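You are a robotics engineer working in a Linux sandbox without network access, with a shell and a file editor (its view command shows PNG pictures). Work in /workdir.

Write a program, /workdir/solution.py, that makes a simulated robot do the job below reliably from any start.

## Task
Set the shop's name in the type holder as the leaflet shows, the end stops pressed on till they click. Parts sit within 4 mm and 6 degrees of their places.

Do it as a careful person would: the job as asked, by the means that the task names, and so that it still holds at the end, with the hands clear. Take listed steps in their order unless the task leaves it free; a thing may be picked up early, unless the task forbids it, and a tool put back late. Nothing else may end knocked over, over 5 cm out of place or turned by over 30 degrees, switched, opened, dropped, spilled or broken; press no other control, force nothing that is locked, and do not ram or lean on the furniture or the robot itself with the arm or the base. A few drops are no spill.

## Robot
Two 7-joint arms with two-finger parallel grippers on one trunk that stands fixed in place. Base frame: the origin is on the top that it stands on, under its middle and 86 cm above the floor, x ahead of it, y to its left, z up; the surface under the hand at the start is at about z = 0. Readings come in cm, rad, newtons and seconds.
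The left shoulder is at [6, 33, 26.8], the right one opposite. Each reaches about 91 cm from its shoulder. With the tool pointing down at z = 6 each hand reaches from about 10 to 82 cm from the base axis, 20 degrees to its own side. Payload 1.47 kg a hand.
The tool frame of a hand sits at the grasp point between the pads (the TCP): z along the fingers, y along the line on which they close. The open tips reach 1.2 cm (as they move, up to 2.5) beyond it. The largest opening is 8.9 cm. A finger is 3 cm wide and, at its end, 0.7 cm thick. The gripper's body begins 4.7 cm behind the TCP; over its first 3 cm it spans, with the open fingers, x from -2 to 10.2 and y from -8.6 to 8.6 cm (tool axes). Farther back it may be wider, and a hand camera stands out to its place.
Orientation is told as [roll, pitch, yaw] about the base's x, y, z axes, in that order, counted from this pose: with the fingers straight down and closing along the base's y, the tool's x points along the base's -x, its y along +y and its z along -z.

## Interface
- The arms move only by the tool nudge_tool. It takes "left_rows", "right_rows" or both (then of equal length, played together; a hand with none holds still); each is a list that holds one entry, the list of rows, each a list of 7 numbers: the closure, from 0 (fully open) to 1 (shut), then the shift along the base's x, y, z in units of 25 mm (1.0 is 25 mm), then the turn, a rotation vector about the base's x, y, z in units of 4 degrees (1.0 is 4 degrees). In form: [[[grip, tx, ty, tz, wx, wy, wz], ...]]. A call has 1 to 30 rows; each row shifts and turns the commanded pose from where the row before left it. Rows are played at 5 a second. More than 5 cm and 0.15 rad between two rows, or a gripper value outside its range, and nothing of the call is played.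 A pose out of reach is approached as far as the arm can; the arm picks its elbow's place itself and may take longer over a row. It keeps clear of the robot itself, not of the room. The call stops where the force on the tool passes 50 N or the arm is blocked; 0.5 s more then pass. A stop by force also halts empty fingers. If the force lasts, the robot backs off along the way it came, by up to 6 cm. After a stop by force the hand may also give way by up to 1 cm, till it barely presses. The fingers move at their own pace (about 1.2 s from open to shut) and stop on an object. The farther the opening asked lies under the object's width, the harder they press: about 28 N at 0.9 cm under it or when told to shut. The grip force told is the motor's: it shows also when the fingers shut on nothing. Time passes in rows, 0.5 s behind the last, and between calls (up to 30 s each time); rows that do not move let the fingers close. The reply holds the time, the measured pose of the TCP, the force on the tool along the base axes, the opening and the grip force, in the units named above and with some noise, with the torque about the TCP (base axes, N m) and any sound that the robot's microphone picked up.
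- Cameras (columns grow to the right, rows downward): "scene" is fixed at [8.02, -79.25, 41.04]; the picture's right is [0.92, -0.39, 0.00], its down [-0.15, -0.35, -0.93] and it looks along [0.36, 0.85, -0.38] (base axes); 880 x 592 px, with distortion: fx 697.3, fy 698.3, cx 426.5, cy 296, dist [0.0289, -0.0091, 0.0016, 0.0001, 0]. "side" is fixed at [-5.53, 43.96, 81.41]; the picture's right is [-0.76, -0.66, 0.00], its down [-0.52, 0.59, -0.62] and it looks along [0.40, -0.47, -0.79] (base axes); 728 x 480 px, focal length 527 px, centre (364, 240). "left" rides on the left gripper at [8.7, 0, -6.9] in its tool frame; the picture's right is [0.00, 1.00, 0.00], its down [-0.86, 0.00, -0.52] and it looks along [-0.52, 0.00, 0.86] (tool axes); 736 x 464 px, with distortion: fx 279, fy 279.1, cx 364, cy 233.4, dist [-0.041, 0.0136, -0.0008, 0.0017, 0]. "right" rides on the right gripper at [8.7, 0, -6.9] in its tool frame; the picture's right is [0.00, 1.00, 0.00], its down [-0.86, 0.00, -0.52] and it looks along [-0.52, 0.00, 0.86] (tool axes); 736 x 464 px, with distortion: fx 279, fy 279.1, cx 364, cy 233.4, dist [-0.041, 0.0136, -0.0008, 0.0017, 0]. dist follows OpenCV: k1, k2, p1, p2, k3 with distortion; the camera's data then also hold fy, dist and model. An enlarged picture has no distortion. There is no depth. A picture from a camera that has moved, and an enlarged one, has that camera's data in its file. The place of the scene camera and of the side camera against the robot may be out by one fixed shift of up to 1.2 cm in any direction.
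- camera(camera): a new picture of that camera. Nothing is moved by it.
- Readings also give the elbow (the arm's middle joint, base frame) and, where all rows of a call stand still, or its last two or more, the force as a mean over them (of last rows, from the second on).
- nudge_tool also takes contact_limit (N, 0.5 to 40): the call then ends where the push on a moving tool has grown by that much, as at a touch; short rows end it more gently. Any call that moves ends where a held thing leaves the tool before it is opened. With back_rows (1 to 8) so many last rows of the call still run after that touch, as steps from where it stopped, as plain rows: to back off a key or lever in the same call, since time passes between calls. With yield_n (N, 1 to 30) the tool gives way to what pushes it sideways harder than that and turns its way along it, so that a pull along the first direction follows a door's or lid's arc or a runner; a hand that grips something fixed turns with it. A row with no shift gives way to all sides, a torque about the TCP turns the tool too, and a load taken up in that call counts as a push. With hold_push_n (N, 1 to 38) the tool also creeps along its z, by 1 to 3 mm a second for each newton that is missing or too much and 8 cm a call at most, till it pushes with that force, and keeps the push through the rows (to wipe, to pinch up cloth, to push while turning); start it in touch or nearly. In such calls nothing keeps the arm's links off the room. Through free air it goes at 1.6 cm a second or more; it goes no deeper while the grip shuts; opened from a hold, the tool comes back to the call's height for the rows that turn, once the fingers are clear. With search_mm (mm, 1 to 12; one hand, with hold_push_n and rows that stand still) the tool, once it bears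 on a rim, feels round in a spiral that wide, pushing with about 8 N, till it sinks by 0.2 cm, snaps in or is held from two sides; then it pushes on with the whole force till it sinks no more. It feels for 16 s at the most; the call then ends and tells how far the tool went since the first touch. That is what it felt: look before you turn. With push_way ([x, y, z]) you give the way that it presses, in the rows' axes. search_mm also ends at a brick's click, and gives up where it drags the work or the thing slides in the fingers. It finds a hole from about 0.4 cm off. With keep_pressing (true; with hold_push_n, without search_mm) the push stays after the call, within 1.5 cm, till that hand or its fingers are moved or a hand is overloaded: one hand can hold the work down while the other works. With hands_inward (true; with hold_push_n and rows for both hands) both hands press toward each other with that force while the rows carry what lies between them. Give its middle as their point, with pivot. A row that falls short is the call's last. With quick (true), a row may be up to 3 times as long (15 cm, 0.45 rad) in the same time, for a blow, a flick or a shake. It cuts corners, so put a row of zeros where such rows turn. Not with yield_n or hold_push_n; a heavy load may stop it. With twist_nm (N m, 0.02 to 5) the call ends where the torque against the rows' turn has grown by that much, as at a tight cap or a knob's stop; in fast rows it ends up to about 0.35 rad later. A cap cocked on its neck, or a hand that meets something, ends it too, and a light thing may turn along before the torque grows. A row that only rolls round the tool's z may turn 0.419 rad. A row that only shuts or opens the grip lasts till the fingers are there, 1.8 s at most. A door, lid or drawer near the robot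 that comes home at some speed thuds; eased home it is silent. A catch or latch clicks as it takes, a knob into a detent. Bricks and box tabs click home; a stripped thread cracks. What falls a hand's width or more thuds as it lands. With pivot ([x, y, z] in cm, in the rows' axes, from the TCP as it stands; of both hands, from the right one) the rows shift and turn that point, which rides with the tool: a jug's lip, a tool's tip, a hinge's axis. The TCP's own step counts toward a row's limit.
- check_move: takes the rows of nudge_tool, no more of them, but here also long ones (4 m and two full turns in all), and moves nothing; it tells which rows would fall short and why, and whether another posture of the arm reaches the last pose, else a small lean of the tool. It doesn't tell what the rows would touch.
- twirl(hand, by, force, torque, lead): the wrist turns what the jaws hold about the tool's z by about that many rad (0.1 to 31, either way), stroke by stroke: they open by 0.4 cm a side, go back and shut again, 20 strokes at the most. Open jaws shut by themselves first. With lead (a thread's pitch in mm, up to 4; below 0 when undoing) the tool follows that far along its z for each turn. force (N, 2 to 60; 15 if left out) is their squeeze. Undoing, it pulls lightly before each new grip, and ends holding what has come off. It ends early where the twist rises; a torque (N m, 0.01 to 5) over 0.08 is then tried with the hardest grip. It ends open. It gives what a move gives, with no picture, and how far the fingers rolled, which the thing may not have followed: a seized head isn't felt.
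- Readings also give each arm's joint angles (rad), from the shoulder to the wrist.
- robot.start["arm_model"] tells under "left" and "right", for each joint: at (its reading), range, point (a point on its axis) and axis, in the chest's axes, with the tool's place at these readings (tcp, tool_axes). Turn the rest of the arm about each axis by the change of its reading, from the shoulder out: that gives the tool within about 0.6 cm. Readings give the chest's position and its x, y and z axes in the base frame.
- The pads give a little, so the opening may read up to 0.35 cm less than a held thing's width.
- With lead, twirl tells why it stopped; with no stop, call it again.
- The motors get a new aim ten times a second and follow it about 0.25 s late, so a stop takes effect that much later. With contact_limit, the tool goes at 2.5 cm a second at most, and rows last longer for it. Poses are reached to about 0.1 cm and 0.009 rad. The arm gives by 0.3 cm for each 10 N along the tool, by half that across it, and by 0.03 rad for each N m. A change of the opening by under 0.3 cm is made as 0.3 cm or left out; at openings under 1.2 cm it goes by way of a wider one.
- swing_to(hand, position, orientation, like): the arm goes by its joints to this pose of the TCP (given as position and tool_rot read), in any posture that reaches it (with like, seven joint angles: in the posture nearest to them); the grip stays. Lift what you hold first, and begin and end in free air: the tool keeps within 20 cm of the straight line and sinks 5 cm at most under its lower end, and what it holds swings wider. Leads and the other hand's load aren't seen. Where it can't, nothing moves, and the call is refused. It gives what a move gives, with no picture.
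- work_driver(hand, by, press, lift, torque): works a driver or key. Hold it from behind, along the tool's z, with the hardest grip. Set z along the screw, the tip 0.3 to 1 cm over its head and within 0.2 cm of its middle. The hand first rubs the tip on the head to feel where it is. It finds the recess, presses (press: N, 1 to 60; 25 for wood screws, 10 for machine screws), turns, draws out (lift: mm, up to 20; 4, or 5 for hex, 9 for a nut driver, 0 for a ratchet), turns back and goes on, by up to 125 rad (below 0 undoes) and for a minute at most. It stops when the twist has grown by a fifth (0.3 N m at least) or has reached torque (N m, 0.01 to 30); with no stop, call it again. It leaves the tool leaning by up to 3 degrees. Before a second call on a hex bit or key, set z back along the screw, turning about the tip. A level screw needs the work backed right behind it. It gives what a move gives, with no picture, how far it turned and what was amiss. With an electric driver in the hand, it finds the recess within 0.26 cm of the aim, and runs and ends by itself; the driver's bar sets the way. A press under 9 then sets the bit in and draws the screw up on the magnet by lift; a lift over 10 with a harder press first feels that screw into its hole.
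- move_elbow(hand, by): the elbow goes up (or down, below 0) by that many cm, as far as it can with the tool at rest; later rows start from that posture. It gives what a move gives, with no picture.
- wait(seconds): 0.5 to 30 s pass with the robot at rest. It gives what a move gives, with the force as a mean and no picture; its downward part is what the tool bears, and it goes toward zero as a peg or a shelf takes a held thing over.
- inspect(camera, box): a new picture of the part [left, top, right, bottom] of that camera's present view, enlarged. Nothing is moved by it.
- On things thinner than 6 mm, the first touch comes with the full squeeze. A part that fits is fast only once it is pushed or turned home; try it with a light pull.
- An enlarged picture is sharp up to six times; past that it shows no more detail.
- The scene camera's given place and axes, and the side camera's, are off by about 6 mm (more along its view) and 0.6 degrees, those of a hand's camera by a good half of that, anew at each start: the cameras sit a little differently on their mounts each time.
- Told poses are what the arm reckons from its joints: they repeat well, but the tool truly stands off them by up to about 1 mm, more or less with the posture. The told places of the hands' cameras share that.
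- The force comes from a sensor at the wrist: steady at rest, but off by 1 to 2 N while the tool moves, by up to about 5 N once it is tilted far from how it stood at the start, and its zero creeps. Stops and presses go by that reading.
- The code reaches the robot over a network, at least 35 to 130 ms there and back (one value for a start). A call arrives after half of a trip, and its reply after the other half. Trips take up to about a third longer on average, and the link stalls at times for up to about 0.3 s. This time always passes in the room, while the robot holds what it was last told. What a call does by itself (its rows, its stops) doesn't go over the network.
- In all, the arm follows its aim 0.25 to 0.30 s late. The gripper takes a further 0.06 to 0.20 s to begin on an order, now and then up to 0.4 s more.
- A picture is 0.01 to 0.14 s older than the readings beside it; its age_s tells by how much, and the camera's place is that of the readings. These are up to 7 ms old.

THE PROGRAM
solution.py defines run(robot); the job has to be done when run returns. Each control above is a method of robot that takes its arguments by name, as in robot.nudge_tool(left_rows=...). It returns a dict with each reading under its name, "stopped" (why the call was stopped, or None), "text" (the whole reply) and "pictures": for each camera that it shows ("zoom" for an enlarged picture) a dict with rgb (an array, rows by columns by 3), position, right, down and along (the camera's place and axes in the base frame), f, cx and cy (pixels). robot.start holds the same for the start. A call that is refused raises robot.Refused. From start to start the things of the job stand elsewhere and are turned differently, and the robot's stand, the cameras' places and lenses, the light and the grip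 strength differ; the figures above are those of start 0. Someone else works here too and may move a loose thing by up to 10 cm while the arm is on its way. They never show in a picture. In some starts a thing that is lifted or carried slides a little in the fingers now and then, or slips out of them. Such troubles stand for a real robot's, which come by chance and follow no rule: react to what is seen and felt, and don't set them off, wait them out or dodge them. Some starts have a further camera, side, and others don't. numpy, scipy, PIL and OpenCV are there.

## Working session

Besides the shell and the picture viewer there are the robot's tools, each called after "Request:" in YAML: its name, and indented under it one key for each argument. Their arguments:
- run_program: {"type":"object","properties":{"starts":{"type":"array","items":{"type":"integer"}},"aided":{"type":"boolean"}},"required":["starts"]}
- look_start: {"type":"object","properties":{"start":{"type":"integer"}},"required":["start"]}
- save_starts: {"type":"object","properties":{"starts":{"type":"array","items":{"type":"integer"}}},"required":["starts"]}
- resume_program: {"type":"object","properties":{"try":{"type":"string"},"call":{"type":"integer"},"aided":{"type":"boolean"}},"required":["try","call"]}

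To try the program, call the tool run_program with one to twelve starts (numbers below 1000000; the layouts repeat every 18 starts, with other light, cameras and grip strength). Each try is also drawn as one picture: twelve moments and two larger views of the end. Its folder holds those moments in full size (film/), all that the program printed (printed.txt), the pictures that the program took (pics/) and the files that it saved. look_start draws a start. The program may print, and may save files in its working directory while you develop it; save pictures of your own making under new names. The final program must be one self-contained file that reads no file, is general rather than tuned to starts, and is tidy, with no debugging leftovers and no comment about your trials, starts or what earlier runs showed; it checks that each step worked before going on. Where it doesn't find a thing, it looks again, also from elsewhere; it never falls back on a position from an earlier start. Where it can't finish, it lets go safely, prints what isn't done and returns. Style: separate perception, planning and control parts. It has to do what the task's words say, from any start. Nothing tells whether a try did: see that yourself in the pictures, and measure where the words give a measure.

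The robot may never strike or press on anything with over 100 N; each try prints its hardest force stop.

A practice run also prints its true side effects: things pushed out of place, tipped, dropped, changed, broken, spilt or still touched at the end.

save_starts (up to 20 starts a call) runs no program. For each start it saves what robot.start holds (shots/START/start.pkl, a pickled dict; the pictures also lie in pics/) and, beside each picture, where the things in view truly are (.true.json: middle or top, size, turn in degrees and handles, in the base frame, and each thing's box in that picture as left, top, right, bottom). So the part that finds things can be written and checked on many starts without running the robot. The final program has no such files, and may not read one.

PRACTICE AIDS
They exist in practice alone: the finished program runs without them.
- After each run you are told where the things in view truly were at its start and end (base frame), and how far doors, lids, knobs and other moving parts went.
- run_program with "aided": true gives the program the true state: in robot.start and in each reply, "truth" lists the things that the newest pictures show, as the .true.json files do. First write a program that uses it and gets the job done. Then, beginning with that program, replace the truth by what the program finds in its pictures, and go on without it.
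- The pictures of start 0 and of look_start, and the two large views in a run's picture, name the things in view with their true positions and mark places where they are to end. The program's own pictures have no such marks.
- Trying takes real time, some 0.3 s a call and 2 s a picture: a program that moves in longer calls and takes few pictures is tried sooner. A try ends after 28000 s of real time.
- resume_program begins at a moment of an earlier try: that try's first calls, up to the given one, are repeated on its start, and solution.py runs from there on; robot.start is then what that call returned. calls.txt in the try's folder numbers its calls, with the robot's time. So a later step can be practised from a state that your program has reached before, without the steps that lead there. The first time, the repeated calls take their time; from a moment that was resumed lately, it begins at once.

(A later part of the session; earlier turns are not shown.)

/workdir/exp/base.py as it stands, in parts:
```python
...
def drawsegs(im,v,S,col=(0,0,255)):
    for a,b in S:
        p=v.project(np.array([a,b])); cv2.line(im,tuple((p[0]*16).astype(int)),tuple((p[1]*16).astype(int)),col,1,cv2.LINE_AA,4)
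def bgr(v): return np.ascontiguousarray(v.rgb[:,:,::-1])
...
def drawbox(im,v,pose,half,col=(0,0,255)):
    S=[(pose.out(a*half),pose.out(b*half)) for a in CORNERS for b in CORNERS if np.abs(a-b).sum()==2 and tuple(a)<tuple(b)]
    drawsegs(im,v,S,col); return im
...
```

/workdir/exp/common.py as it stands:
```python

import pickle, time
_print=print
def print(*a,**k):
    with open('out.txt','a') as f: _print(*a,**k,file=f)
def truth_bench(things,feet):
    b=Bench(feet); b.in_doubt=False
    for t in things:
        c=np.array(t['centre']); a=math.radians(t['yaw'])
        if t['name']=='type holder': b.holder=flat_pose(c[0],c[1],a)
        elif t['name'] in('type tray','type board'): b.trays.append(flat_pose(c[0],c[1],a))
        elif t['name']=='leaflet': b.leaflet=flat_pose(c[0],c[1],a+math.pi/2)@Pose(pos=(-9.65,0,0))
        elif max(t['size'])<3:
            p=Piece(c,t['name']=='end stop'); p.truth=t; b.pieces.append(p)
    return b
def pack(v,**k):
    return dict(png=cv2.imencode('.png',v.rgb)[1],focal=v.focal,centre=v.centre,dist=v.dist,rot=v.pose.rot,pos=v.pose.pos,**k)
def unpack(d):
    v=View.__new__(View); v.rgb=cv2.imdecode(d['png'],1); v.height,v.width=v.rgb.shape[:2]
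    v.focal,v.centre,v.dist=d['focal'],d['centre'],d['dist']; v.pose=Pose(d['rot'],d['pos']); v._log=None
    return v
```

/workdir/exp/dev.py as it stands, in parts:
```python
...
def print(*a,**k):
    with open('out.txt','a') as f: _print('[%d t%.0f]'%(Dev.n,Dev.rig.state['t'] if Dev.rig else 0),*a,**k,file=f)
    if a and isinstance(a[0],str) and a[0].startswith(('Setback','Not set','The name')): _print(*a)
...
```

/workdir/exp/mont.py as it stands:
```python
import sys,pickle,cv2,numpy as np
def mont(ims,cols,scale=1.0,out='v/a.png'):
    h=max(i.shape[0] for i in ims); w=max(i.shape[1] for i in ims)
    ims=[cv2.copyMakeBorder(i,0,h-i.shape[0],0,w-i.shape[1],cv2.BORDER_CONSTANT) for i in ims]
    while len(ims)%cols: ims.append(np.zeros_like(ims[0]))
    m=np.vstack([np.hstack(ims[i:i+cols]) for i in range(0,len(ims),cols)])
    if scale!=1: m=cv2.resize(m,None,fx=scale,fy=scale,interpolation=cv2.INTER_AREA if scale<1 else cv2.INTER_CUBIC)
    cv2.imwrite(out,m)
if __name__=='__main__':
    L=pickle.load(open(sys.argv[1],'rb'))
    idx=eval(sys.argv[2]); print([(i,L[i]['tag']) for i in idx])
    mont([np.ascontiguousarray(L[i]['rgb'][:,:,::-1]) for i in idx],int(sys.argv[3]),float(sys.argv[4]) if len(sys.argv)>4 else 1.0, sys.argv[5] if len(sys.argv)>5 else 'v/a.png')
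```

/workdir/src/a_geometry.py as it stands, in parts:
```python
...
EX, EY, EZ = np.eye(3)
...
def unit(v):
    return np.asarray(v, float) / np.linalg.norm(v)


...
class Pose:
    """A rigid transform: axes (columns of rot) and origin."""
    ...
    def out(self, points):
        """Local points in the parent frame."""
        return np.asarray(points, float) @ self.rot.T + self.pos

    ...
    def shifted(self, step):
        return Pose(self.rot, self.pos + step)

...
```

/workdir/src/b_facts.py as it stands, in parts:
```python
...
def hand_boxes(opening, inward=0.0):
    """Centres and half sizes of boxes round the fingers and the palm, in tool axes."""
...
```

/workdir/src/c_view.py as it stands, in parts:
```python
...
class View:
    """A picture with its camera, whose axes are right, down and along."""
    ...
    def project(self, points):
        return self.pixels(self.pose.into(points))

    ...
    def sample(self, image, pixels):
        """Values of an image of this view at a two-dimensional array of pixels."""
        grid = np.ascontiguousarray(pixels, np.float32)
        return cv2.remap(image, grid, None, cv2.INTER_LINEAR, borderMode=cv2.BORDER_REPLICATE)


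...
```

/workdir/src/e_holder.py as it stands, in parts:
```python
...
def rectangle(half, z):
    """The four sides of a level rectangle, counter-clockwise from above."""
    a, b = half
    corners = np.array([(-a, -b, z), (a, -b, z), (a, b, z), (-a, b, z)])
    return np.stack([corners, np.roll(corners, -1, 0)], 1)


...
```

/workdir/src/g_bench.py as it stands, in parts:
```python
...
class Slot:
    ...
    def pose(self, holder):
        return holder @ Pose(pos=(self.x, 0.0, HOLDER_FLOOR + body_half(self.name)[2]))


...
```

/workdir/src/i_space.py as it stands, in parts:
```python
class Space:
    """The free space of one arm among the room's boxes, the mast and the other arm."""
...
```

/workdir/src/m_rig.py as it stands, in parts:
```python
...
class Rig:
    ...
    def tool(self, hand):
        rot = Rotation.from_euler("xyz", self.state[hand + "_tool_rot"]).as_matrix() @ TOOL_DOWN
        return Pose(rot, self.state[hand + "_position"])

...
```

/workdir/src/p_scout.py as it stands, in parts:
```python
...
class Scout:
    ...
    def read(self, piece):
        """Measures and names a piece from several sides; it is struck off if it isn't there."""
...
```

```bash
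cd /workdir && cat src/g_bench.py exp/dev.py exp/base.py lg.sh
```

```text
# --------------------------------------------------------------------------
# What has been found on the bench
# --------------------------------------------------------------------------

@dataclasses.dataclass(eq=False)
class Slot:
    """A place in the holder: the piece that it takes and that piece's middle along the channel."""

    name: str
    x: float

    def pose(self, holder):
        return holder @ Pose(pos=(self.x, 0.0, HOLDER_FLOOR + body_half(self.name)[2]))


def leaflet_slots():
    """The places in the order of the leaflet's steps; the line is set tight against the first stop."""
    slots, edge = [Slot(STOP, PIN_X), Slot(STOP, -PIN_X)], PIN_X - WIDTHS[STOP] / 2
    for name in LINE:
        slots.append(Slot(name, edge - WIDTHS[name] / 2))
        edge -= WIDTHS[name]
    return slots


class Piece:
    """A piece of type or an end stop. Until it has been read, it has no name and a generous box."""

    def __init__(self, spot, dark):
        self.dark = dark
        self.name = None
        self.pose = Pose(pos=spot)
        self.sure = self.turned_by_touch = False
        self.slot = None
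        self.moves = self.readings = 0
        self.failed_picks = []

    @property
    def half(self):
        return np.full(3, 1.4) if self.name is None else body_half(self.name)

    @property
    def face_up(self):
        return self.pose.rot[2, 2] > 0.75

    def box(self):
        if self.name in (None, STOP) or self.slot is not None:
            return self.pose, self.half
        return self.pose @ Pose(pos=EZ * RELIEF / 2), self.half + EZ * RELIEF / 2


def rest_height(name, rot):
    """The height of a piece's middle over the level on which it rests with these axes."""
    corners = CORNERS * body_half(name) + np.outer(CORNERS[:, 2] > 0, EZ) * (0 if name == STOP else RELIEF)
    return -(corners @ rot[2]).min()


def levelled(rot):
    """These axes, turned the shortest way till one of them stands upright."""
    axis = np.abs(rot[2]).argmax()
    up = rot[:, axis] * np.sign(rot[2, axis])
    sine = np.cross(up, EZ)
    return turn(sine / np.sinc(math.acos(min(up[2], 1.0)) / math.pi)) @ rot


def fallen_flat(name, pose):
    """Where a piece comes to rest that is let go leaning a little on the bench top."""
    rot = levelled(pose.rot)
    return Pose(rot, np.r_[pose.pos[:2], rest_height(name, rot)])


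class Bench:
    def __init__(self, feet):
        self.feet = feet
        self.leaflet = None
        self.holder = None
        self.trays = []
        self.pieces = []
        self.bare_spots = np.zeros((0, 2))
        self.slots = leaflet_slots()
        self.in_doubt = True

    def backdrop(self):
        """Boxes (pose, half sizes) of the leaflet and of all that stands behind it."""
        boxes = [(Pose(pos=(90, 0, 0)), (26, 100, 24))]
        if self.leaflet is not None:
            face = self.leaflet @ Pose(turn(EY * LEAFLET_LEAN))
            boxes.append((face @ Pose(pos=(5.0, 0, 15.0)), (6.0, LEAFLET_HALF_WIDTH + 2.0, 17.0)))
        return boxes

    def fixtures(self):
        """Boxes of all that is not a piece, the bench top first."""
        boxes = [(Pose(pos=(30, 0, -50)), (150, 150, 50)), *self.backdrop()]
        for foot in self.feet:
            boxes += [(flat_pose(*foot[:2], k * math.pi / 4), (FLANGE_RADIUS, 2.65, 1.2)) for k in range(4)]
        boxes += [(flat_pose(*tray.pos[:2], heading(tray)), (*(TRAY_HALF + 0.1), TRAY_TOP)) for tray in self.trays]
        if self.holder is not None:
            boxes.append((self.holder, (*(HOLDER_HALF + 0.1), HOLDER_FLOOR)))
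            for side in (-1, 1):
                boxes.append((self.holder @ Pose(pos=(0, side * np.mean(RAIL_Y), 0)),
                              (HOLDER_HALF[0], np.ptp(RAIL_Y) / 2, RAIL_TOP)))
                boxes.append((self.holder @ Pose(pos=(side * PIN_X, 0, 0)), (0.3, 0.3, PIN_TOP)))
        else:
            boxes.append((Pose(pos=(30, 0, 0)), (30, 60, 4.5)))
        return boxes

    def boxes(self, without=None):
        return self.fixtures() + [piece.box() for piece in self.pieces if piece is not without]

    def blockers(self):
        """What may hide the holder's outline."""
        return Boxes(self.backdrop() + [piece.box() for piece in self.pieces])

    def loose(self):
        return [piece for piece in self.pieces if piece.slot is None]

    def placed(self):
        return [piece for piece in self.pieces if piece.slot is not None]

    def line_boxes(self):
        """Boxes round the pieces that are set and round their mirror images in the steel."""
        return [(piece.pose.shifted(-0.9 * EZ), piece.half + (0.15, 0.15, 1.2)) for piece in self.placed()]

    def slot_under(self, piece):
        """The open slot in which a piece already sits, if there is one."""
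        for slot in self.open_slots():
            offset = slot.pose(self.holder).inv() @ piece.pose
            way = abs(offset.rot[1, 1]) if piece.name in SAME_UPSIDE_DOWN else offset.rot[1, 1]
            if slot.name == piece.name != STOP and np.abs(offset.pos).max() < 0.3 and min(way, offset.rot[2, 2]) > 0.99:
                return slot
        return None

    def put_holder(self, pose):
        self.holder = pose
        for piece in self.placed():
            piece.pose = piece.slot.pose(pose)

    def strike_off(self, piece):
        """Forgets a piece that isn't where it was thought to be; the bench then has to be looked over."""
        self.pieces.remove(piece)
        self.in_doubt = self.in_doubt or piece.name is not None

    def open_slots(self):
        return [slot for slot in self.slots if all(piece.slot is not slot for piece in self.pieces)]

    def room_after(self, slot):
        """How much of the channel is free beyond a slot, on the side away from the first stop."""
        ends = [piece.slot.x + piece.half[0] for piece in self.pieces if piece.slot and piece.slot.x < slot.x]
        return slot.x - WIDTHS[slot.name] / 2 - max(ends, default=-HOLDER_HALF[0])

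    def level(self, point):
        """The height of the floor under a point."""
        if self.holder is not None and np.all(np.abs(self.holder.into(point)[:2]) < HOLDER_HALF):
            return HOLDER_FLOOR
        return TRAY_FLOOR if any(np.all(np.abs(tray.into(point)[:2]) < TRAY_HALF) for tray in self.trays) else 0.0

    def settled(self, name, pose):
        """A measured pose; where it lies flat, exactly so and on the level that bears it."""
        if np.abs(pose.rot[2]).max() < math.cos(0.05):
            return pose
        rot, floor = levelled(pose.rot), self.level(pose.pos)
        bottom = pose.pos[2] - rest_height(name, rot)
        level = min((floor, TRAY_TOP, RAIL_TOP), key=lambda z: abs(z - bottom) + 0.15 * (z != floor))
        return Pose(rot, pose.pos + EZ * (level - bottom) * (abs(level - bottom) < 0.4))


# ---------------- development wrapper (never part of the final program) ----------------
import pickle, time, traceback, re
np.set_printoptions(precision=2,suppress=True,linewidth=200)
_print=print
class Dev: rig=None; n=0; pic=0; truth={}; job=None; last=None
def print(*a,**k):
    with open('out.txt','a') as f: _print('[%d t%.0f]'%(Dev.n,Dev.rig.state['t'] if Dev.rig else 0),*a,**k,file=f)
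    if a and isinstance(a[0],str) and a[0].startswith(('Setback','Not set','The name')): _print(*a)
def dev_wrap(cls,name,after=None,before=None):
    old=getattr(cls,name)
    def new(self,*a,**k):
        if before: before(self,*a,**k)
        r=old(self,*a,**k)
        if after: after(self,r,*a,**k)
        return r
    setattr(cls,name,new)
def dev_call(self,r,control,**k):
    Dev.n+=1
    for t in r.get('truth') or []: Dev.truth[(t['name'],tuple(t['centre']))]=t
    if control in('camera','inspect'): Dev.last=r.get('truth'); Dev.pic=Dev.n; return
    h=k.get('hand') or ('left' if 'left_rows' in k else 'right')
    opts={a:b for a,b in k.items() if a in('contact_limit','hold_push_n','search_mm')}
    extra=[l for l in r['text'].split('\n') if not re.match(r'(t|left_|right_|chest)[\w ]*:',l) and l.strip()] if 'search_mm' in k else ''
    tl=self.tool(h)
    print('   ',control[:5],h[0],opts or '',tl.pos,'F',np.array(r[h+'_wrist_force']),'op',r[h+'_opening'],r[h+'_gripper_force'],r['stopped'] or '',r.get('heard') or '',extra or '')
dev_wrap(Rig,'_call',dev_call,lambda self,*a,**k:setattr(Dev,'rig',self))
def dev_truth(pos):
    if not Dev.last: return ''
    t=min(Dev.last,key=lambda t:np.linalg.norm(t['centre']-pos))
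    return '| truth %s err %s yaw %s tilt %s'%(t['name'],pos-t['centre'],t['yaw'],t['tilt'])
def dev_pose(p,name): return '%s yaw %.1f tilt %.1f %s'%(p.pos,math.degrees(heading(p)),math.degrees(math.acos(min(1,p.rot[2,2]))),dev_truth(p.out(EZ*(0 if name==STOP else .1))))
dev_wrap(Reading,'__init__',lambda s,r,sights,*a:print('  reading',len(sights),s.name,'share %.2f margin %.1f'%(s.share,s.margin),s.sure,dev_pose(s.pose,s.name)))
dev_wrap(Scout,'read',lambda s,r,p:print('READ',p in s.bench.pieces,p.name,p.sure,'IN SLOT' if p.slot else '',dev_pose(p.pose,p.name)))
dev_wrap(Scout,'calibrate',lambda s,r,h:print('CALIB',h,s.rig.mount_error[h].pos,turn_vector(s.rig.mount_error[h].rot)*1000))
dev_wrap(Scout,'survey',lambda s,r,**k:print('SURVEYED',[p.name+'?'*(not p.sure) for p in s.bench.loose()],len(s.bench.trays),len(s.bench.bare_spots)),lambda s,**k:print('SURVEY',k))
dev_wrap(Scout,'_locate_holder',lambda s,r,h:print('HOLDER',s.bench.holder and (s.bench.holder.pos,math.degrees(heading(s.bench.holder)))))
dev_wrap(Scout,'holder_from',lambda s,r,h,p:print('  holder here',r is not s.bench.holder,r.into(p)-s.bench.holder.into(p),'%.2f'%math.degrees(heading(r)-heading(s.bench.holder))))
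_track=track_piece
Dev.tracks=[]
def track_piece(sight,pose,name,slack,freedom,axes):
    r=_track(sight,pose,name,slack,freedom,axes); Dev.tracks.append((sight,pose,axes,r)); return r
def dev_refit(s,r,h,p,*a,**k):
    T,Dev.tracks=Dev.tracks,[]
    if not T: print('  refit',p.name,'no hull'); return
    sight,pose,axes,_=T[0]; v=sight.view; q=r or T[-1][3][0]; share=max(t[3][1] for t in T); half=p.half
    print('  refit','held' if len(T)>1 else '',p.name,r is not None,'share',np.array([t[3][1] for t in T]),'moved',(q.pos-pose.pos)@axes,np.degrees(turn_vector(q.rot@pose.rot.T))@axes,dev_pose(q,p.name))
    if len(T)>1: pickle.dump(dict(jpg=cv2.imencode('.png',v.rgb)[1],view={k:x for k,x in v.__dict__.items() if k in('wood','focal','centre','dist','links')},cam=(v.pose.rot,v.pose.pos),fingers=v.fingers.__dict__,pose=(pose.rot,pose.pos),axes=axes,name=p.name,truth=Dev.last),open('held_%04d.pkl'%Dev.n,'wb'))
    im=np.ascontiguousarray(v.rgb[:,:,::-1]); pts,_,seen=piece_edges(sight,q,half,p.name)
    for x in v.project(q.out(pts*(half-BEVEL)))[seen]: cv2.circle(im,tuple(int(round(c)) for c in np.clip(x,-999,999)),1,(0,0,255),-1)
    cv2.putText(im,'%d %s %.2f'%(Dev.n,p.name,share),(140,30),0,.9,(255,255,0),2); cv2.imwrite('fit_%04d.jpg'%Dev.n,im[:,130:610])
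dev_wrap(Scout,'refit',dev_refit)
_fme=fit_mount_error
def fit_mount_error(v,o):
    r=_fme(v,o); print('  calib share %.2f'%r[1],r[0].pos,turn_vector(r[0].rot)*1000); return r
def dev_move(s,m):
    a,c=m.piece.pose@m.grasp.pose,m.target@m.grasp.pose
    print('MOVE',m.piece.name,m.hand,m.piece.pose.pos,'up',m.piece.pose.rot[2],'->','slot' if m.slot else 'stage',m.target.pos,'ax%d op%.1f cost %.1f tilt %.0f/%.0f'%(m.grasp.axis,m.grasp.opening,m.grasp.cost,np.degrees(np.arccos(min(1,-a.rot[2,2]))),np.degrees(np.arccos(min(1,-c.rot[2,2])))),'cpu %.0f'%time.process_time())
dev_wrap(Handling,'carry_out',None,dev_move)
def dev_load(s,r,*a,**k):
    if s.piece is not None and s.bench.holder is not None:
        p=s.bench.holder.inv()@s._pose()
        if abs(p.pos[1])<2 and p.pos[2]<6: print('      piece in holder',p.pos-EZ*(HOLDER_FLOOR+s.piece.half[2]))
dev_wrap(Handling,'_check_load',dev_load)
_least=least_drop
def least_drop(*a):
    r=_least(*a); print('  drop',r); return r
dev_wrap(Space,'route',lambda s,r,*a,**k:r is None and print('   no route'))
dev_wrap(Rig,'swing',lambda s,r,h,q:s.stands_in(h,q) or print('   swing','astray' if r else 'refused',q,s.joints(h)))
_fh=fit_holder
def fit_holder(*a,**k):
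    r=_fh(*a,**k); print('  holder share %.2f'%r[1]); return r
_lv=label_votes
def label_votes(*a,**k):
    r=_lv(*a,**k); print('  label votes %.2f'%r); return r
_sp=shows_piece
def shows_piece(sight,pose,name):
    r=_sp(sight,pose,name); v=sight.view
    m=face_patch(sight,pose,body_half(STOP)[2],sight.colours.brass|sight.colours.wood,(0.8,0.8),0.1).mean() if name==STOP else letter_match(sight,pose,name,0.24)
    print('  shows',name,r,'%.2f'%m,dev_truth(pose.out(EZ*(0 if name==STOP else .1))))
    im=np.ascontiguousarray(v.rgb[:,:,::-1]); cv2.putText(im,'%d %s %.2f'%(Dev.n,name,m),(140,30),0,.9,(255,255,0),2); cv2.imwrite('set_%04d.jpg'%Dev.n,im)
    return r
_succeeds=Job.succeeds
def dev_succeeds(self,action,*a):
    def logged(*a):
        try: action(*a)
        except Setback: raise
        except Exception: print(traceback.format_exc()); _print('TROUBLE',traceback.format_exc()[-200:]); raise
    return _succeeds(self,logged,*a)
Job.succeeds=dev_succeeds
def dev_checkpoint(s,slot):
    rig=s.rig; tr=s.troubles; s.troubles=None; keep=rig.robot,rig.state; rig.robot=None; rig.state={k:v for k,v in rig.state.items() if k!='pictures'}
    views=rig.first_views; rig.first_views={h:View.__new__(View) for h in HANDS}
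    for h in HANDS: rig.first_views[h].__dict__={k:v for k,v in views[h].__dict__.items() if k not in('rgb','_log')}
    import sys,types
    m=sys.modules.setdefault(Job.__module__,types.ModuleType(Job.__module__)); m.__dict__.update({k:v for k,v in globals().items() if isinstance(v,type)})
    try: pickle.dump(s,open('job_%04d.pkl'%Dev.n,'wb'))
    except Exception as e: print('pickle',e)
    rig.robot,rig.state=keep; rig.first_views=views; s.troubles=tr
dev_wrap(Job,'step',None,dev_checkpoint)
class DevUnpickler(pickle.Unpickler):
    def find_class(self,m,n): return globals()[n] if n in globals() and isinstance(globals()[n],type) and not m.startswith(('numpy','scipy','builtins')) else super().find_class(m,n)
def run(robot):
    try:
        if RESUME:
            import base64,io,zlib
            job=DevUnpickler(io.BytesIO(zlib.decompress(base64.b64decode(RESUME[1])))).load(); job.rig.robot=robot; job.troubles=(Setback,robot.Refused,ValueError,cv2.error); Dev.n=RESUME[0]; Dev.rig=job.rig
            job.run.__func__(job)
        else: Job(robot).run()
    except Exception:
        print(traceback.format_exc()); _print('CRASH',traceback.format_exc()[-300:])
    print('END cpu %.0f'%time.process_time())
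import pickle,sys,glob,time,json
for f in sorted(glob.glob('/workdir/src/[a-y]_*.py')): exec(compile(open(f).read(),f,'exec'))
sys.path.insert(0,'/workdir/exp')
from mont import mont
np.set_printoptions(precision=3,suppress=True,linewidth=170)
def toolpose(st,h): return Pose(Rotation.from_euler('xyz',st[h+'_tool_rot']).as_matrix()@TOOL_DOWN,st[h+'_position'])
def drawsegs(im,v,S,col=(0,0,255)):
    for a,b in S:
        p=v.project(np.array([a,b])); cv2.line(im,tuple((p[0]*16).astype(int)),tuple((p[1]*16).astype(int)),col,1,cv2.LINE_AA,4)
def bgr(v): return np.ascontiguousarray(v.rgb[:,:,::-1])
_src=open('/workdir/exp/common.py').read().replace("def print(*a,**k):","def _p2(*a,**k):")
exec(_src)
def data(s):
    return pickle.load(open(sorted(glob.glob(f'/workdir/runs/*_start{s}/data.pkl'))[-1],'rb'))
def views_of(s):
    D=data(s); st=pickle.load(open(f'/workdir/shots/{s}/start.pkl','rb'))
    W={h:wood_tint(View(st['pictures'][h])) for h in HANDS}
    for d in D['log']:
        d['v']=unpack(d); d['v'].wood=W[d['hand']]; del d['png']; dress(d['v'])
    D['start']=st; D['s']=s; D['W']=W
    return D
def maskim(v):
    c=Colours(v,1.2); im=bgr(v).copy(); o=im.copy()
    o[c.felt]=(0,160,0); o[c.grey]=(255,200,0); o[c.black]=(255,0,255); o[c.brass]=(0,0,255)
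    return cv2.addWeighted(im,.5,o,.5,0)

def dress(v,opening=8.89,err=None):
    tool=v.pose@CAMERA_MOUNT.inv()
    c,h=hand_boxes(opening); v.fingers=Boxes([(tool@Pose(pos=a),b+.15) for a,b in zip(c[2:],h[2:])])
    v.links=np.vstack([spheres(MAST_CAPSULES)]+[spheres([((6,y,2),(6,y,30),5.5)]) for y in(33,-33)])
    return v
def truth_of(D):
    th=list(D['truth'])
    for d in D['log']:
        if d['tag'].startswith('over') and d.get('truth'): th+=d['truth']
    for f in glob.glob('/workdir/shots/%d/pics/*.true.json'%D['s']): th+=json.load(open(f))['things']
    return list({(t['name'],tuple(t['centre'])):t for t in th}.values())
def drawbox(im,v,pose,half,col=(0,0,255)):
    S=[(pose.out(a*half),pose.out(b*half)) for a in CORNERS for b in CORNERS if np.abs(a-b).sum()==2 and tuple(a)<tuple(b)]
    drawsegs(im,v,S,col); return im
def piece_sets(s):
    D=views_of(s); T=truth_bench(truth_of(D),[]); out=[]
    for k in sorted({d['k'] for d in D['log'] if d['tag']=='piece'}):
        ds=[d for d in D['log'] if d['tag']=='piece' and d['k']==k]; t=ds[0]['truth']
        me=min(T.pieces,key=lambda p:np.linalg.norm(p.pose.pos-t['centre']))
        for p in T.pieces: p.name=STOP
        out.append((t,[d['v'] for d in ds],Boxes(T.boxes(me)[1:])))
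    return out
#!/bin/bash
# lg.sh RUNDIR FROM TO [width] : log without plain swings / grips
awk -v a=$2 -v b=$3 '{n=substr($1,2)+0} n>=a&&n<=b' runs/$1/out.txt | grep -vE '^\[[0-9]+ t[0-9]+\]     swing [lr] .* [0-9.]+  +$' | sed -E "s/stopped in row ([0-9]+) \([a-z]+ hand\): /r\1 /; s/the force on the tool changed.*/TOUCH/; s/; the commanded pose.*//; s/'contact_limit'/cl/; s/'hold_push_n'/push/; s/'search_mm'/s/; s/ t[0-9]+\]/]/; s/  +/ /g; s/truth (letter )?//; s/ type err/ e/" | cut -c1-${4:-170}
```

```bash
cd /workdir && cat src/c_view.py | sed -n 1,90p && cat exp/mont.py && python3 - <<'P'
import pickle
S=pickle.load(open('runs/019_start0/shots.pkl','rb'))
for d in S: print(d['tag'],d['op'],d['tool'] if not hasattr(d['tool'],'pos') else d['tool'].pos,d['pic']['rgb'].shape if 'rgb' in d['pic'] else d['pic'].keys(), d['pic'].get('f'))
P
```

```text
# --------------------------------------------------------------------------
# Perception: pictures, edges and colours
# --------------------------------------------------------------------------

class View:
    """A picture with its camera, whose axes are right, down and along."""

    def __init__(self, picture, mount_error=None, wood=None, fingers=None, links=None):
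        self.wood, self.fingers, self.links = wood, fingers, links
        self.rgb = np.ascontiguousarray(picture["rgb"])
        self.height, self.width = self.rgb.shape[:2]
        self.focal = np.array([picture["f"], picture.get("fy", picture["f"])], float)
        self.centre = np.array([picture["cx"], picture["cy"]], float) - 0.5
        self.dist = np.array(picture.get("dist", np.zeros(5)), float)
        axes = np.column_stack([picture[k] for k in ("right", "down", "along")])
        self.pose = Pose(Rotation.from_matrix(axes).as_matrix(), picture["position"])
        if mount_error is not None:
            self.pose = self.pose @ mount_error
        self._log = None

    @property
    def log(self):
        """Lightly smoothed log colour: edges in it count alike in light and shade."""
        if self._log is None:
            self._log = np.log(cv2.GaussianBlur(self.rgb.astype(np.float32), (0, 0), 0.8) + 12.0)
        return self._log

    def pixels(self, local):
        """Pixels of points given in the camera's own frame."""
        xy = local[..., :2] / np.maximum(local[..., 2:], 1e-3)
        if self.dist.any():
            k1, k2, p1, p2, k3 = self.dist
            x, y = xy[..., 0], xy[..., 1]
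            r2 = np.minimum(x * x + y * y, 4.0)
            gain = 1 + r2 * (k1 + r2 * (k2 + r2 * k3))
            xy = np.stack([x * gain + 2 * p1 * x * y + p2 * (r2 + 2 * x * x),
                           y * gain + p1 * (r2 + 2 * y * y) + 2 * p2 * x * y], -1)
        return xy * self.focal + self.centre

    def project(self, points):
        return self.pixels(self.pose.into(points))

    def rays(self, pixels):
        xy = (np.asarray(pixels, float).reshape(-1, 2) - self.centre) / self.focal
        if self.dist.any():
            xy = cv2.undistortPoints(xy[:, None], np.eye(3), self.dist)[:, 0]
        rays = np.c_[xy, np.ones(len(xy))] @ self.pose.rot.T
        return rays / np.linalg.norm(rays, axis=1, keepdims=True)

    def on_level(self, pixels, height):
        """Where the rays through these pixels meet a level plane."""
        rays = self.rays(pixels)
        reach = (height - self.pose.pos[2]) / np.minimum(rays[:, 2], -1e-3)
        return self.pose.pos + rays * reach[:, None]

    def scale(self, point):
        """Pixels to a centimetre at this point."""
        return self.focal[0] / max(self.pose.into(point)[2], 1.0)

    def inside(self, pixels, margin=0):
        u, v = pixels[..., 0], pixels[..., 1]
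        return (u >= margin) & (u <= self.width - 1 - margin) & (v >= margin) & (v <= self.height - 1 - margin)

    def shows(self, points, margin=2):
        """Whether these points are in the picture and not behind a part of the robot."""
        local, eye = self.pose.into(points), self.pose.pos
        ahead = local[..., 2] > np.maximum(0.55 * np.linalg.norm(local[..., :2], axis=-1), 1.0)
        shown = ahead & self.inside(self.pixels(local), margin)
        shown[shown] = ~(self.fingers.hide(eye, points[shown]) | balls_hide(self.links, eye, points[shown]))
        return shown

    def covered(self, boxes):
        """The pixels in which these boxes (pose, half sizes) show."""
        mask = np.zeros((self.height, self.width), np.uint8)
        for pose, half in boxes:
            corners = self.pose.into(pose.out(CORNERS * half))
            if np.all(corners[:, 2] > 0.45 * np.linalg.norm(corners[:, :2], axis=1)):
                cv2.fillConvexPoly(mask, cv2.convexHull(np.round(self.pixels(corners)).astype(np.int32)), 1)
        return mask.astype(bool)

    def sample(self, image, pixels):
        """Values of an image of this view at a two-dimensional array of pixels."""
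        grid = np.ascontiguousarray(pixels, np.float32)
        return cv2.remap(image, grid, None, cv2.INTER_LINEAR, borderMode=cv2.BORDER_REPLICATE)


def edge_points(segments, spacing):
    """Points along segments [(a, b), ...], with their directions and segment numbers."""
import sys,pickle,cv2,numpy as np
def mont(ims,cols,scale=1.0,out='v/a.png'):
    h=max(i.shape[0] for i in ims); w=max(i.shape[1] for i in ims)
    ims=[cv2.copyMakeBorder(i,0,h-i.shape[0],0,w-i.shape[1],cv2.BORDER_CONSTANT) for i in ims]
    while len(ims)%cols: ims.append(np.zeros_like(ims[0]))
    m=np.vstack([np.hstack(ims[i:i+cols]) for i in range(0,len(ims),cols)])
    if scale!=1: m=cv2.resize(m,None,fx=scale,fy=scale,interpolation=cv2.INTER_AREA if scale<1 else cv2.INTER_CUBIC)
    cv2.imwrite(out,m)
if __name__=='__main__':
    L=pickle.load(open(sys.argv[1],'rb'))
    idx=eval(sys.argv[2]); print([(i,L[i]['tag']) for i in idx])
    mont([np.ascontiguousarray(L[i]['rgb'][:,:,::-1]) for i in idx],int(sys.argv[3]),float(sys.argv[4]) if len(sys.argv)>4 else 1.0, sys.argv[5] if len(sys.argv)>5 else 'v/a.png')
face 8.88 (array([[ 0.5515353 ,  0.8341478 ,  0.00250245],
       [ 0.83415155, -0.55153282, -0.0016546 ],
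       [ 0.        ,  0.003     , -0.9999955 ]]), array([ 34.03, -40.02,  24.03])) (587, 880, 3) 1113.1
face 5.47 (array([[ 5.53202499e-01,  8.33043066e-01,  2.49913669e-03],
       [ 8.33046814e-01, -5.53200010e-01, -1.65960501e-03],
       [ 2.16840434e-19,  2.99999550e-03, -9.99995500e-01]]), array([ 34.04, -39.99,  24.01])) (587, 880, 3) 1113.1
face 3.29 (array([[ 5.53202499e-01,  8.33043066e-01,  2.49913669e-03],
       [ 8.33046814e-01, -5.53200010e-01, -1.65960501e-03],
       [ 2.16840434e-19,  2.99999550e-03, -9.99995500e-01]]), array([ 34.04, -40.  ,  24.  ])) (587, 880, 3) 1113.1
face 1.99 (array([[ 5.53202499e-01,  8.33043066e-01,  2.49913669e-03],
       [ 8.33046814e-01, -5.53200010e-01, -1.65960501e-03],
       [ 2.16840434e-19,  2.99999550e-03, -9.99995500e-01]]), array([ 34.04, -39.99,  24.  ])) (587, 880, 3) 1113.1
face 0.0 (array([[ 5.53202499e-01,  8.33043066e-01,  2.49913669e-03],
       [ 8.33046814e-01, -5.53200010e-01, -1.65960501e-03],
       [ 2.16840434e-19,  2.99999550e-03, -9.99995500e-01]]), array([ 34.04, -39.99,  24.  ])) (587, 880, 3) 1113.1
side 3.29 (array([[ 0.83172119, -0.55519105,  0.00166344],
       [-0.55518994, -0.83172285, -0.00111038],
       [ 0.002     ,  0.        , -0.999998  ]]), array([ 34.04, -40.  ,  23.97])) (587, 880, 3) 1110.4
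foot 3.29 (array([[ 0.83172119, -0.55519105,  0.00166344],
       [-0.55518994, -0.83172285, -0.00111038],
       [ 0.002     ,  0.        , -0.999998  ]]), array([ 34.04, -40.  ,  23.97])) (587, 880, 3) 1053.1
```

```bash
cd /workdir && cat > exp/t_hand.py <<'P'
exec(open('/workdir/exp/base.py').read())
S=pickle.load(open('runs/019_start0/shots.pkl','rb'))
ims=[]
for d in S[:6]:
    v=View(d['pic']); im=bgr(v).copy(); tool=Pose(*d['tool'])
    c,h=hand_boxes(d['op'])
    for a,b in zip(c,h): drawbox(im,v,tool@Pose(pos=a),b)
    p=v.project(tool.out([0,0,-6])); x,y=int(p[0]),int(p[1])
    im=cv2.copyMakeBorder(im,300,300,300,300,cv2.BORDER_CONSTANT)[y+300-250:y+300+220,x+300-230:x+300+230]
    ims.append(im)
mont(ims,3,1.0)
P
python3 exp/t_hand.py
```

```text
(no output)
```

View /workdir/v/a.png

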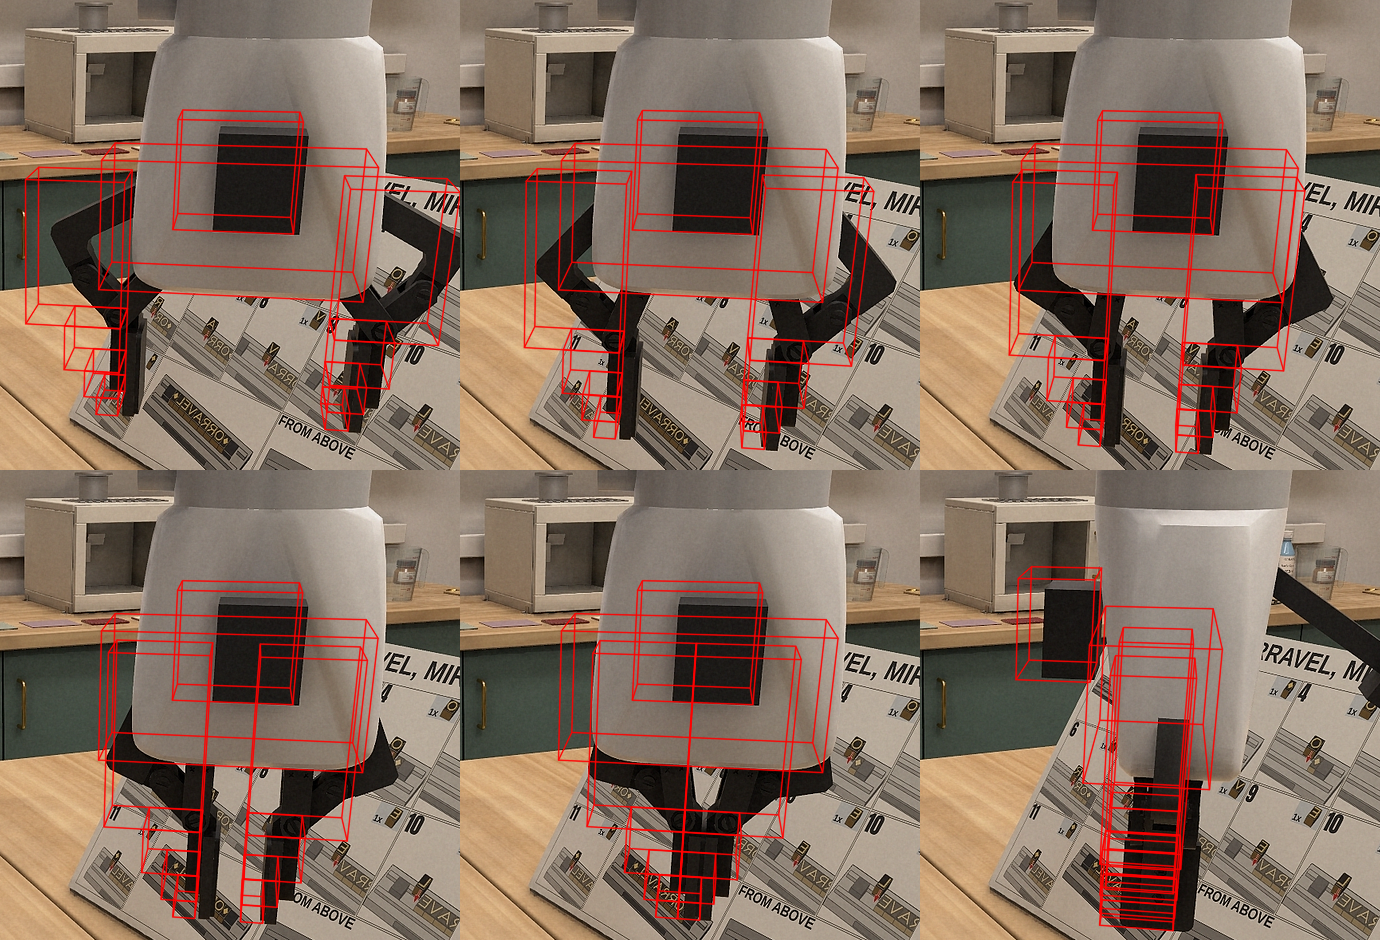

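```bash
cd /workdir && cat > exp/t_hand.py <<'P'
exec(open('/workdir/exp/base.py').read())
S=pickle.load(open('runs/019_start0/shots.pkl','rb'))
ims=[]
k=24
for d in S[:6]:
    v=View(d['pic']); tool=Pose(*d['tool'])
    v.pose=v.pose.shifted(-v.pose.rot[:,0]*0.72-EZ*0.0)
    U,Z=np.meshgrid(np.arange(-9.5,9.5,1/k),np.arange(-17,4,1/k))
    side=d['tag']=='side'
    P=np.stack([U,0*U,Z],-1) if side else np.stack([0*U,U,Z],-1)
    im=v.sample(bgr(v),v.project(tool.out(P)))
    im=(255*(im/255.)**.6).astype(np.uint8)
    f=lambda u,z:(int((u+9.5)*k),int((z+17)*k))
    for u in range(-9,10): cv2.line(im,f(u,-17),f(u,-16.6 if u%5 else -16),(255,0,0),1)
    for z in range(-16,4): cv2.line(im,f(-9.5,z),f(-9.1 if z%5 else -8.5,z),(255,0,0),1)
    c,h=hand_boxes(d['op']); j=0 if side else 1
    for a,b in zip(c,h): cv2.rectangle(im,f(a[j]-b[j],a[2]-b[2]),f(a[j]+b[j],a[2]+b[2]),(0,0,255),1)
    if not side:
        for b in Space.HAND_BALLS[:3]: cv2.circle(im,f(b[1],b[2]),int(b[3]*k),(0,255,0),1)
    else:
        for b in Space.HAND_BALLS: cv2.circle(im,f(b[0],b[2]),int(b[3]*k),(0,255,0),1)
    ims.append(im)
mont(ims,3,1.0)
P
python3 exp/t_hand.py
```

```text
(no output)
```

View /workdir/v/a.png

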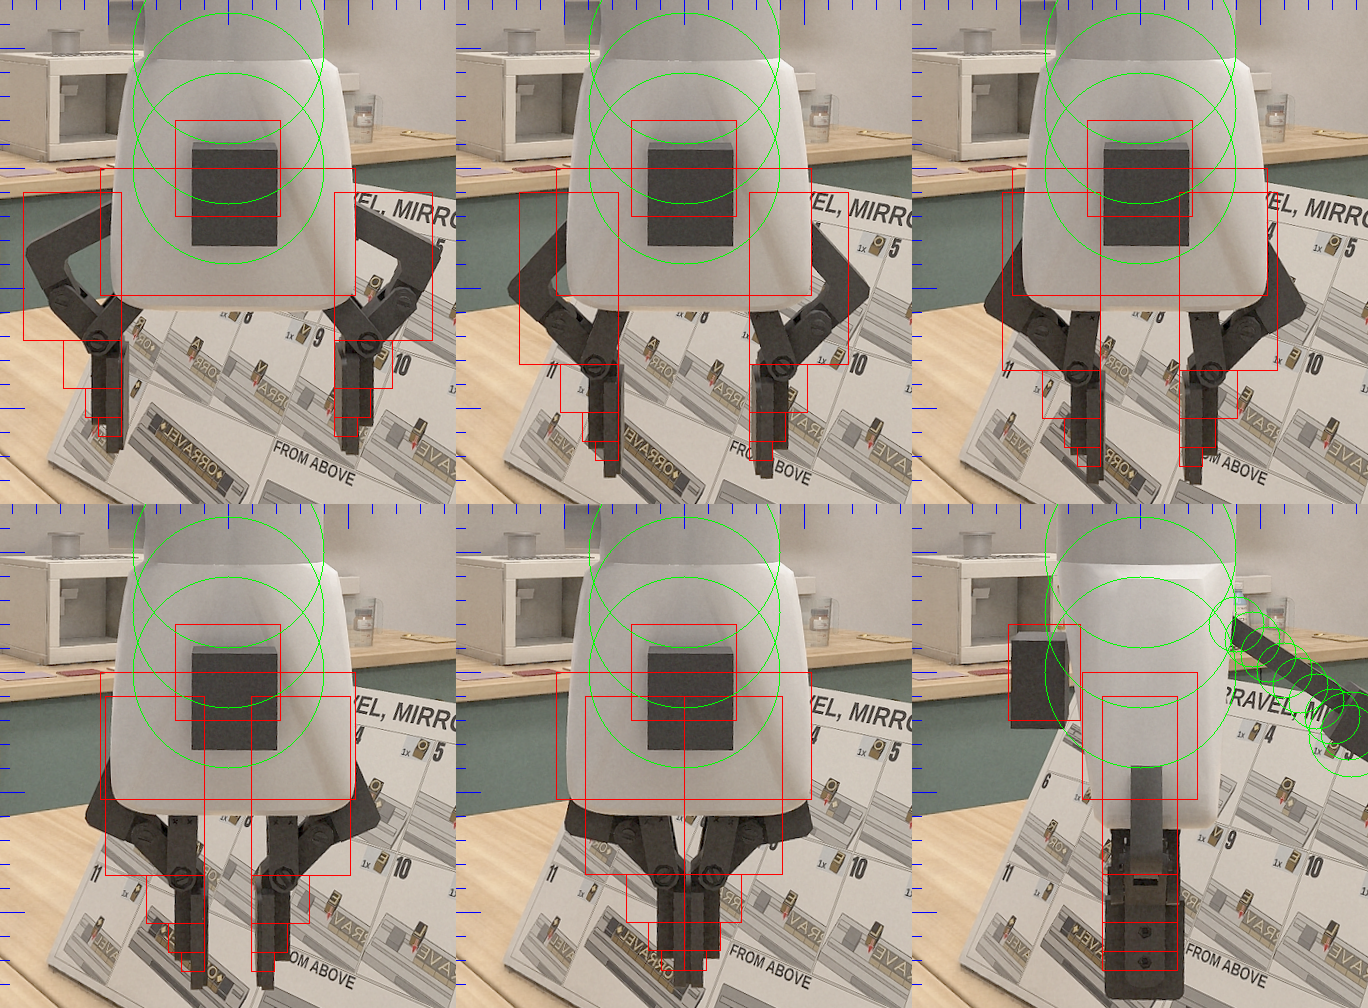

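```bash
cd /workdir && cat > exp/t_foot.py <<'P'
exec(open('/workdir/exp/base.py').read())
S=pickle.load(open('runs/019_start0/shots.pkl','rb'))
d=S[6]; k=22
v=View(d['pic']); v.pose=v.pose.shifted(-v.pose.rot[:,0]*0.72+EZ*0.3)
c=np.array([6,-33,0.]); w=unit((c-v.pose.pos)*(1,1,0)); r=np.cross(w,EZ)
U,Z=np.meshgrid(np.arange(-14,14,1/k),np.arange(34,-4,-1/k))
im=v.sample(bgr(v),v.project(c+U[...,None]*r+Z[...,None]*EZ))
f=lambda u,z:(int((u+14)*k),int((34-z)*k))
for u in range(-14,14): cv2.line(im,f(u,34),f(u,33.6 if u%5 else 33),(255,0,0),1)
for z in range(-4,34): cv2.line(im,f(-14,z),f(-13.6 if z%5 else -13,z),(255,0,0),1)
im2=bgr(v).copy()
def circ(z,rad,col):
    a=np.linspace(0,2*np.pi,60); p=c+np.c_[rad*np.cos(a),rad*np.sin(a),0*a+z]
    drawsegs(im2,v,list(zip(p,p[1:])),col)
circ(1.2,6.4,(0,0,255))
for z in (3,8,15): circ(z,4.9,(0,255,0))
for z in (17,22,27): circ(z,5.0,(255,0,0))
mont([im,im2],2,1.0)
print(v.pose.pos, d['q'])
P
python3 exp/t_foot.py
```

```text
[  7.356 -78.971  41.34 ] [-0.222 -0.649 -0.019  2.576 -0.012  1.213  0.356]
```

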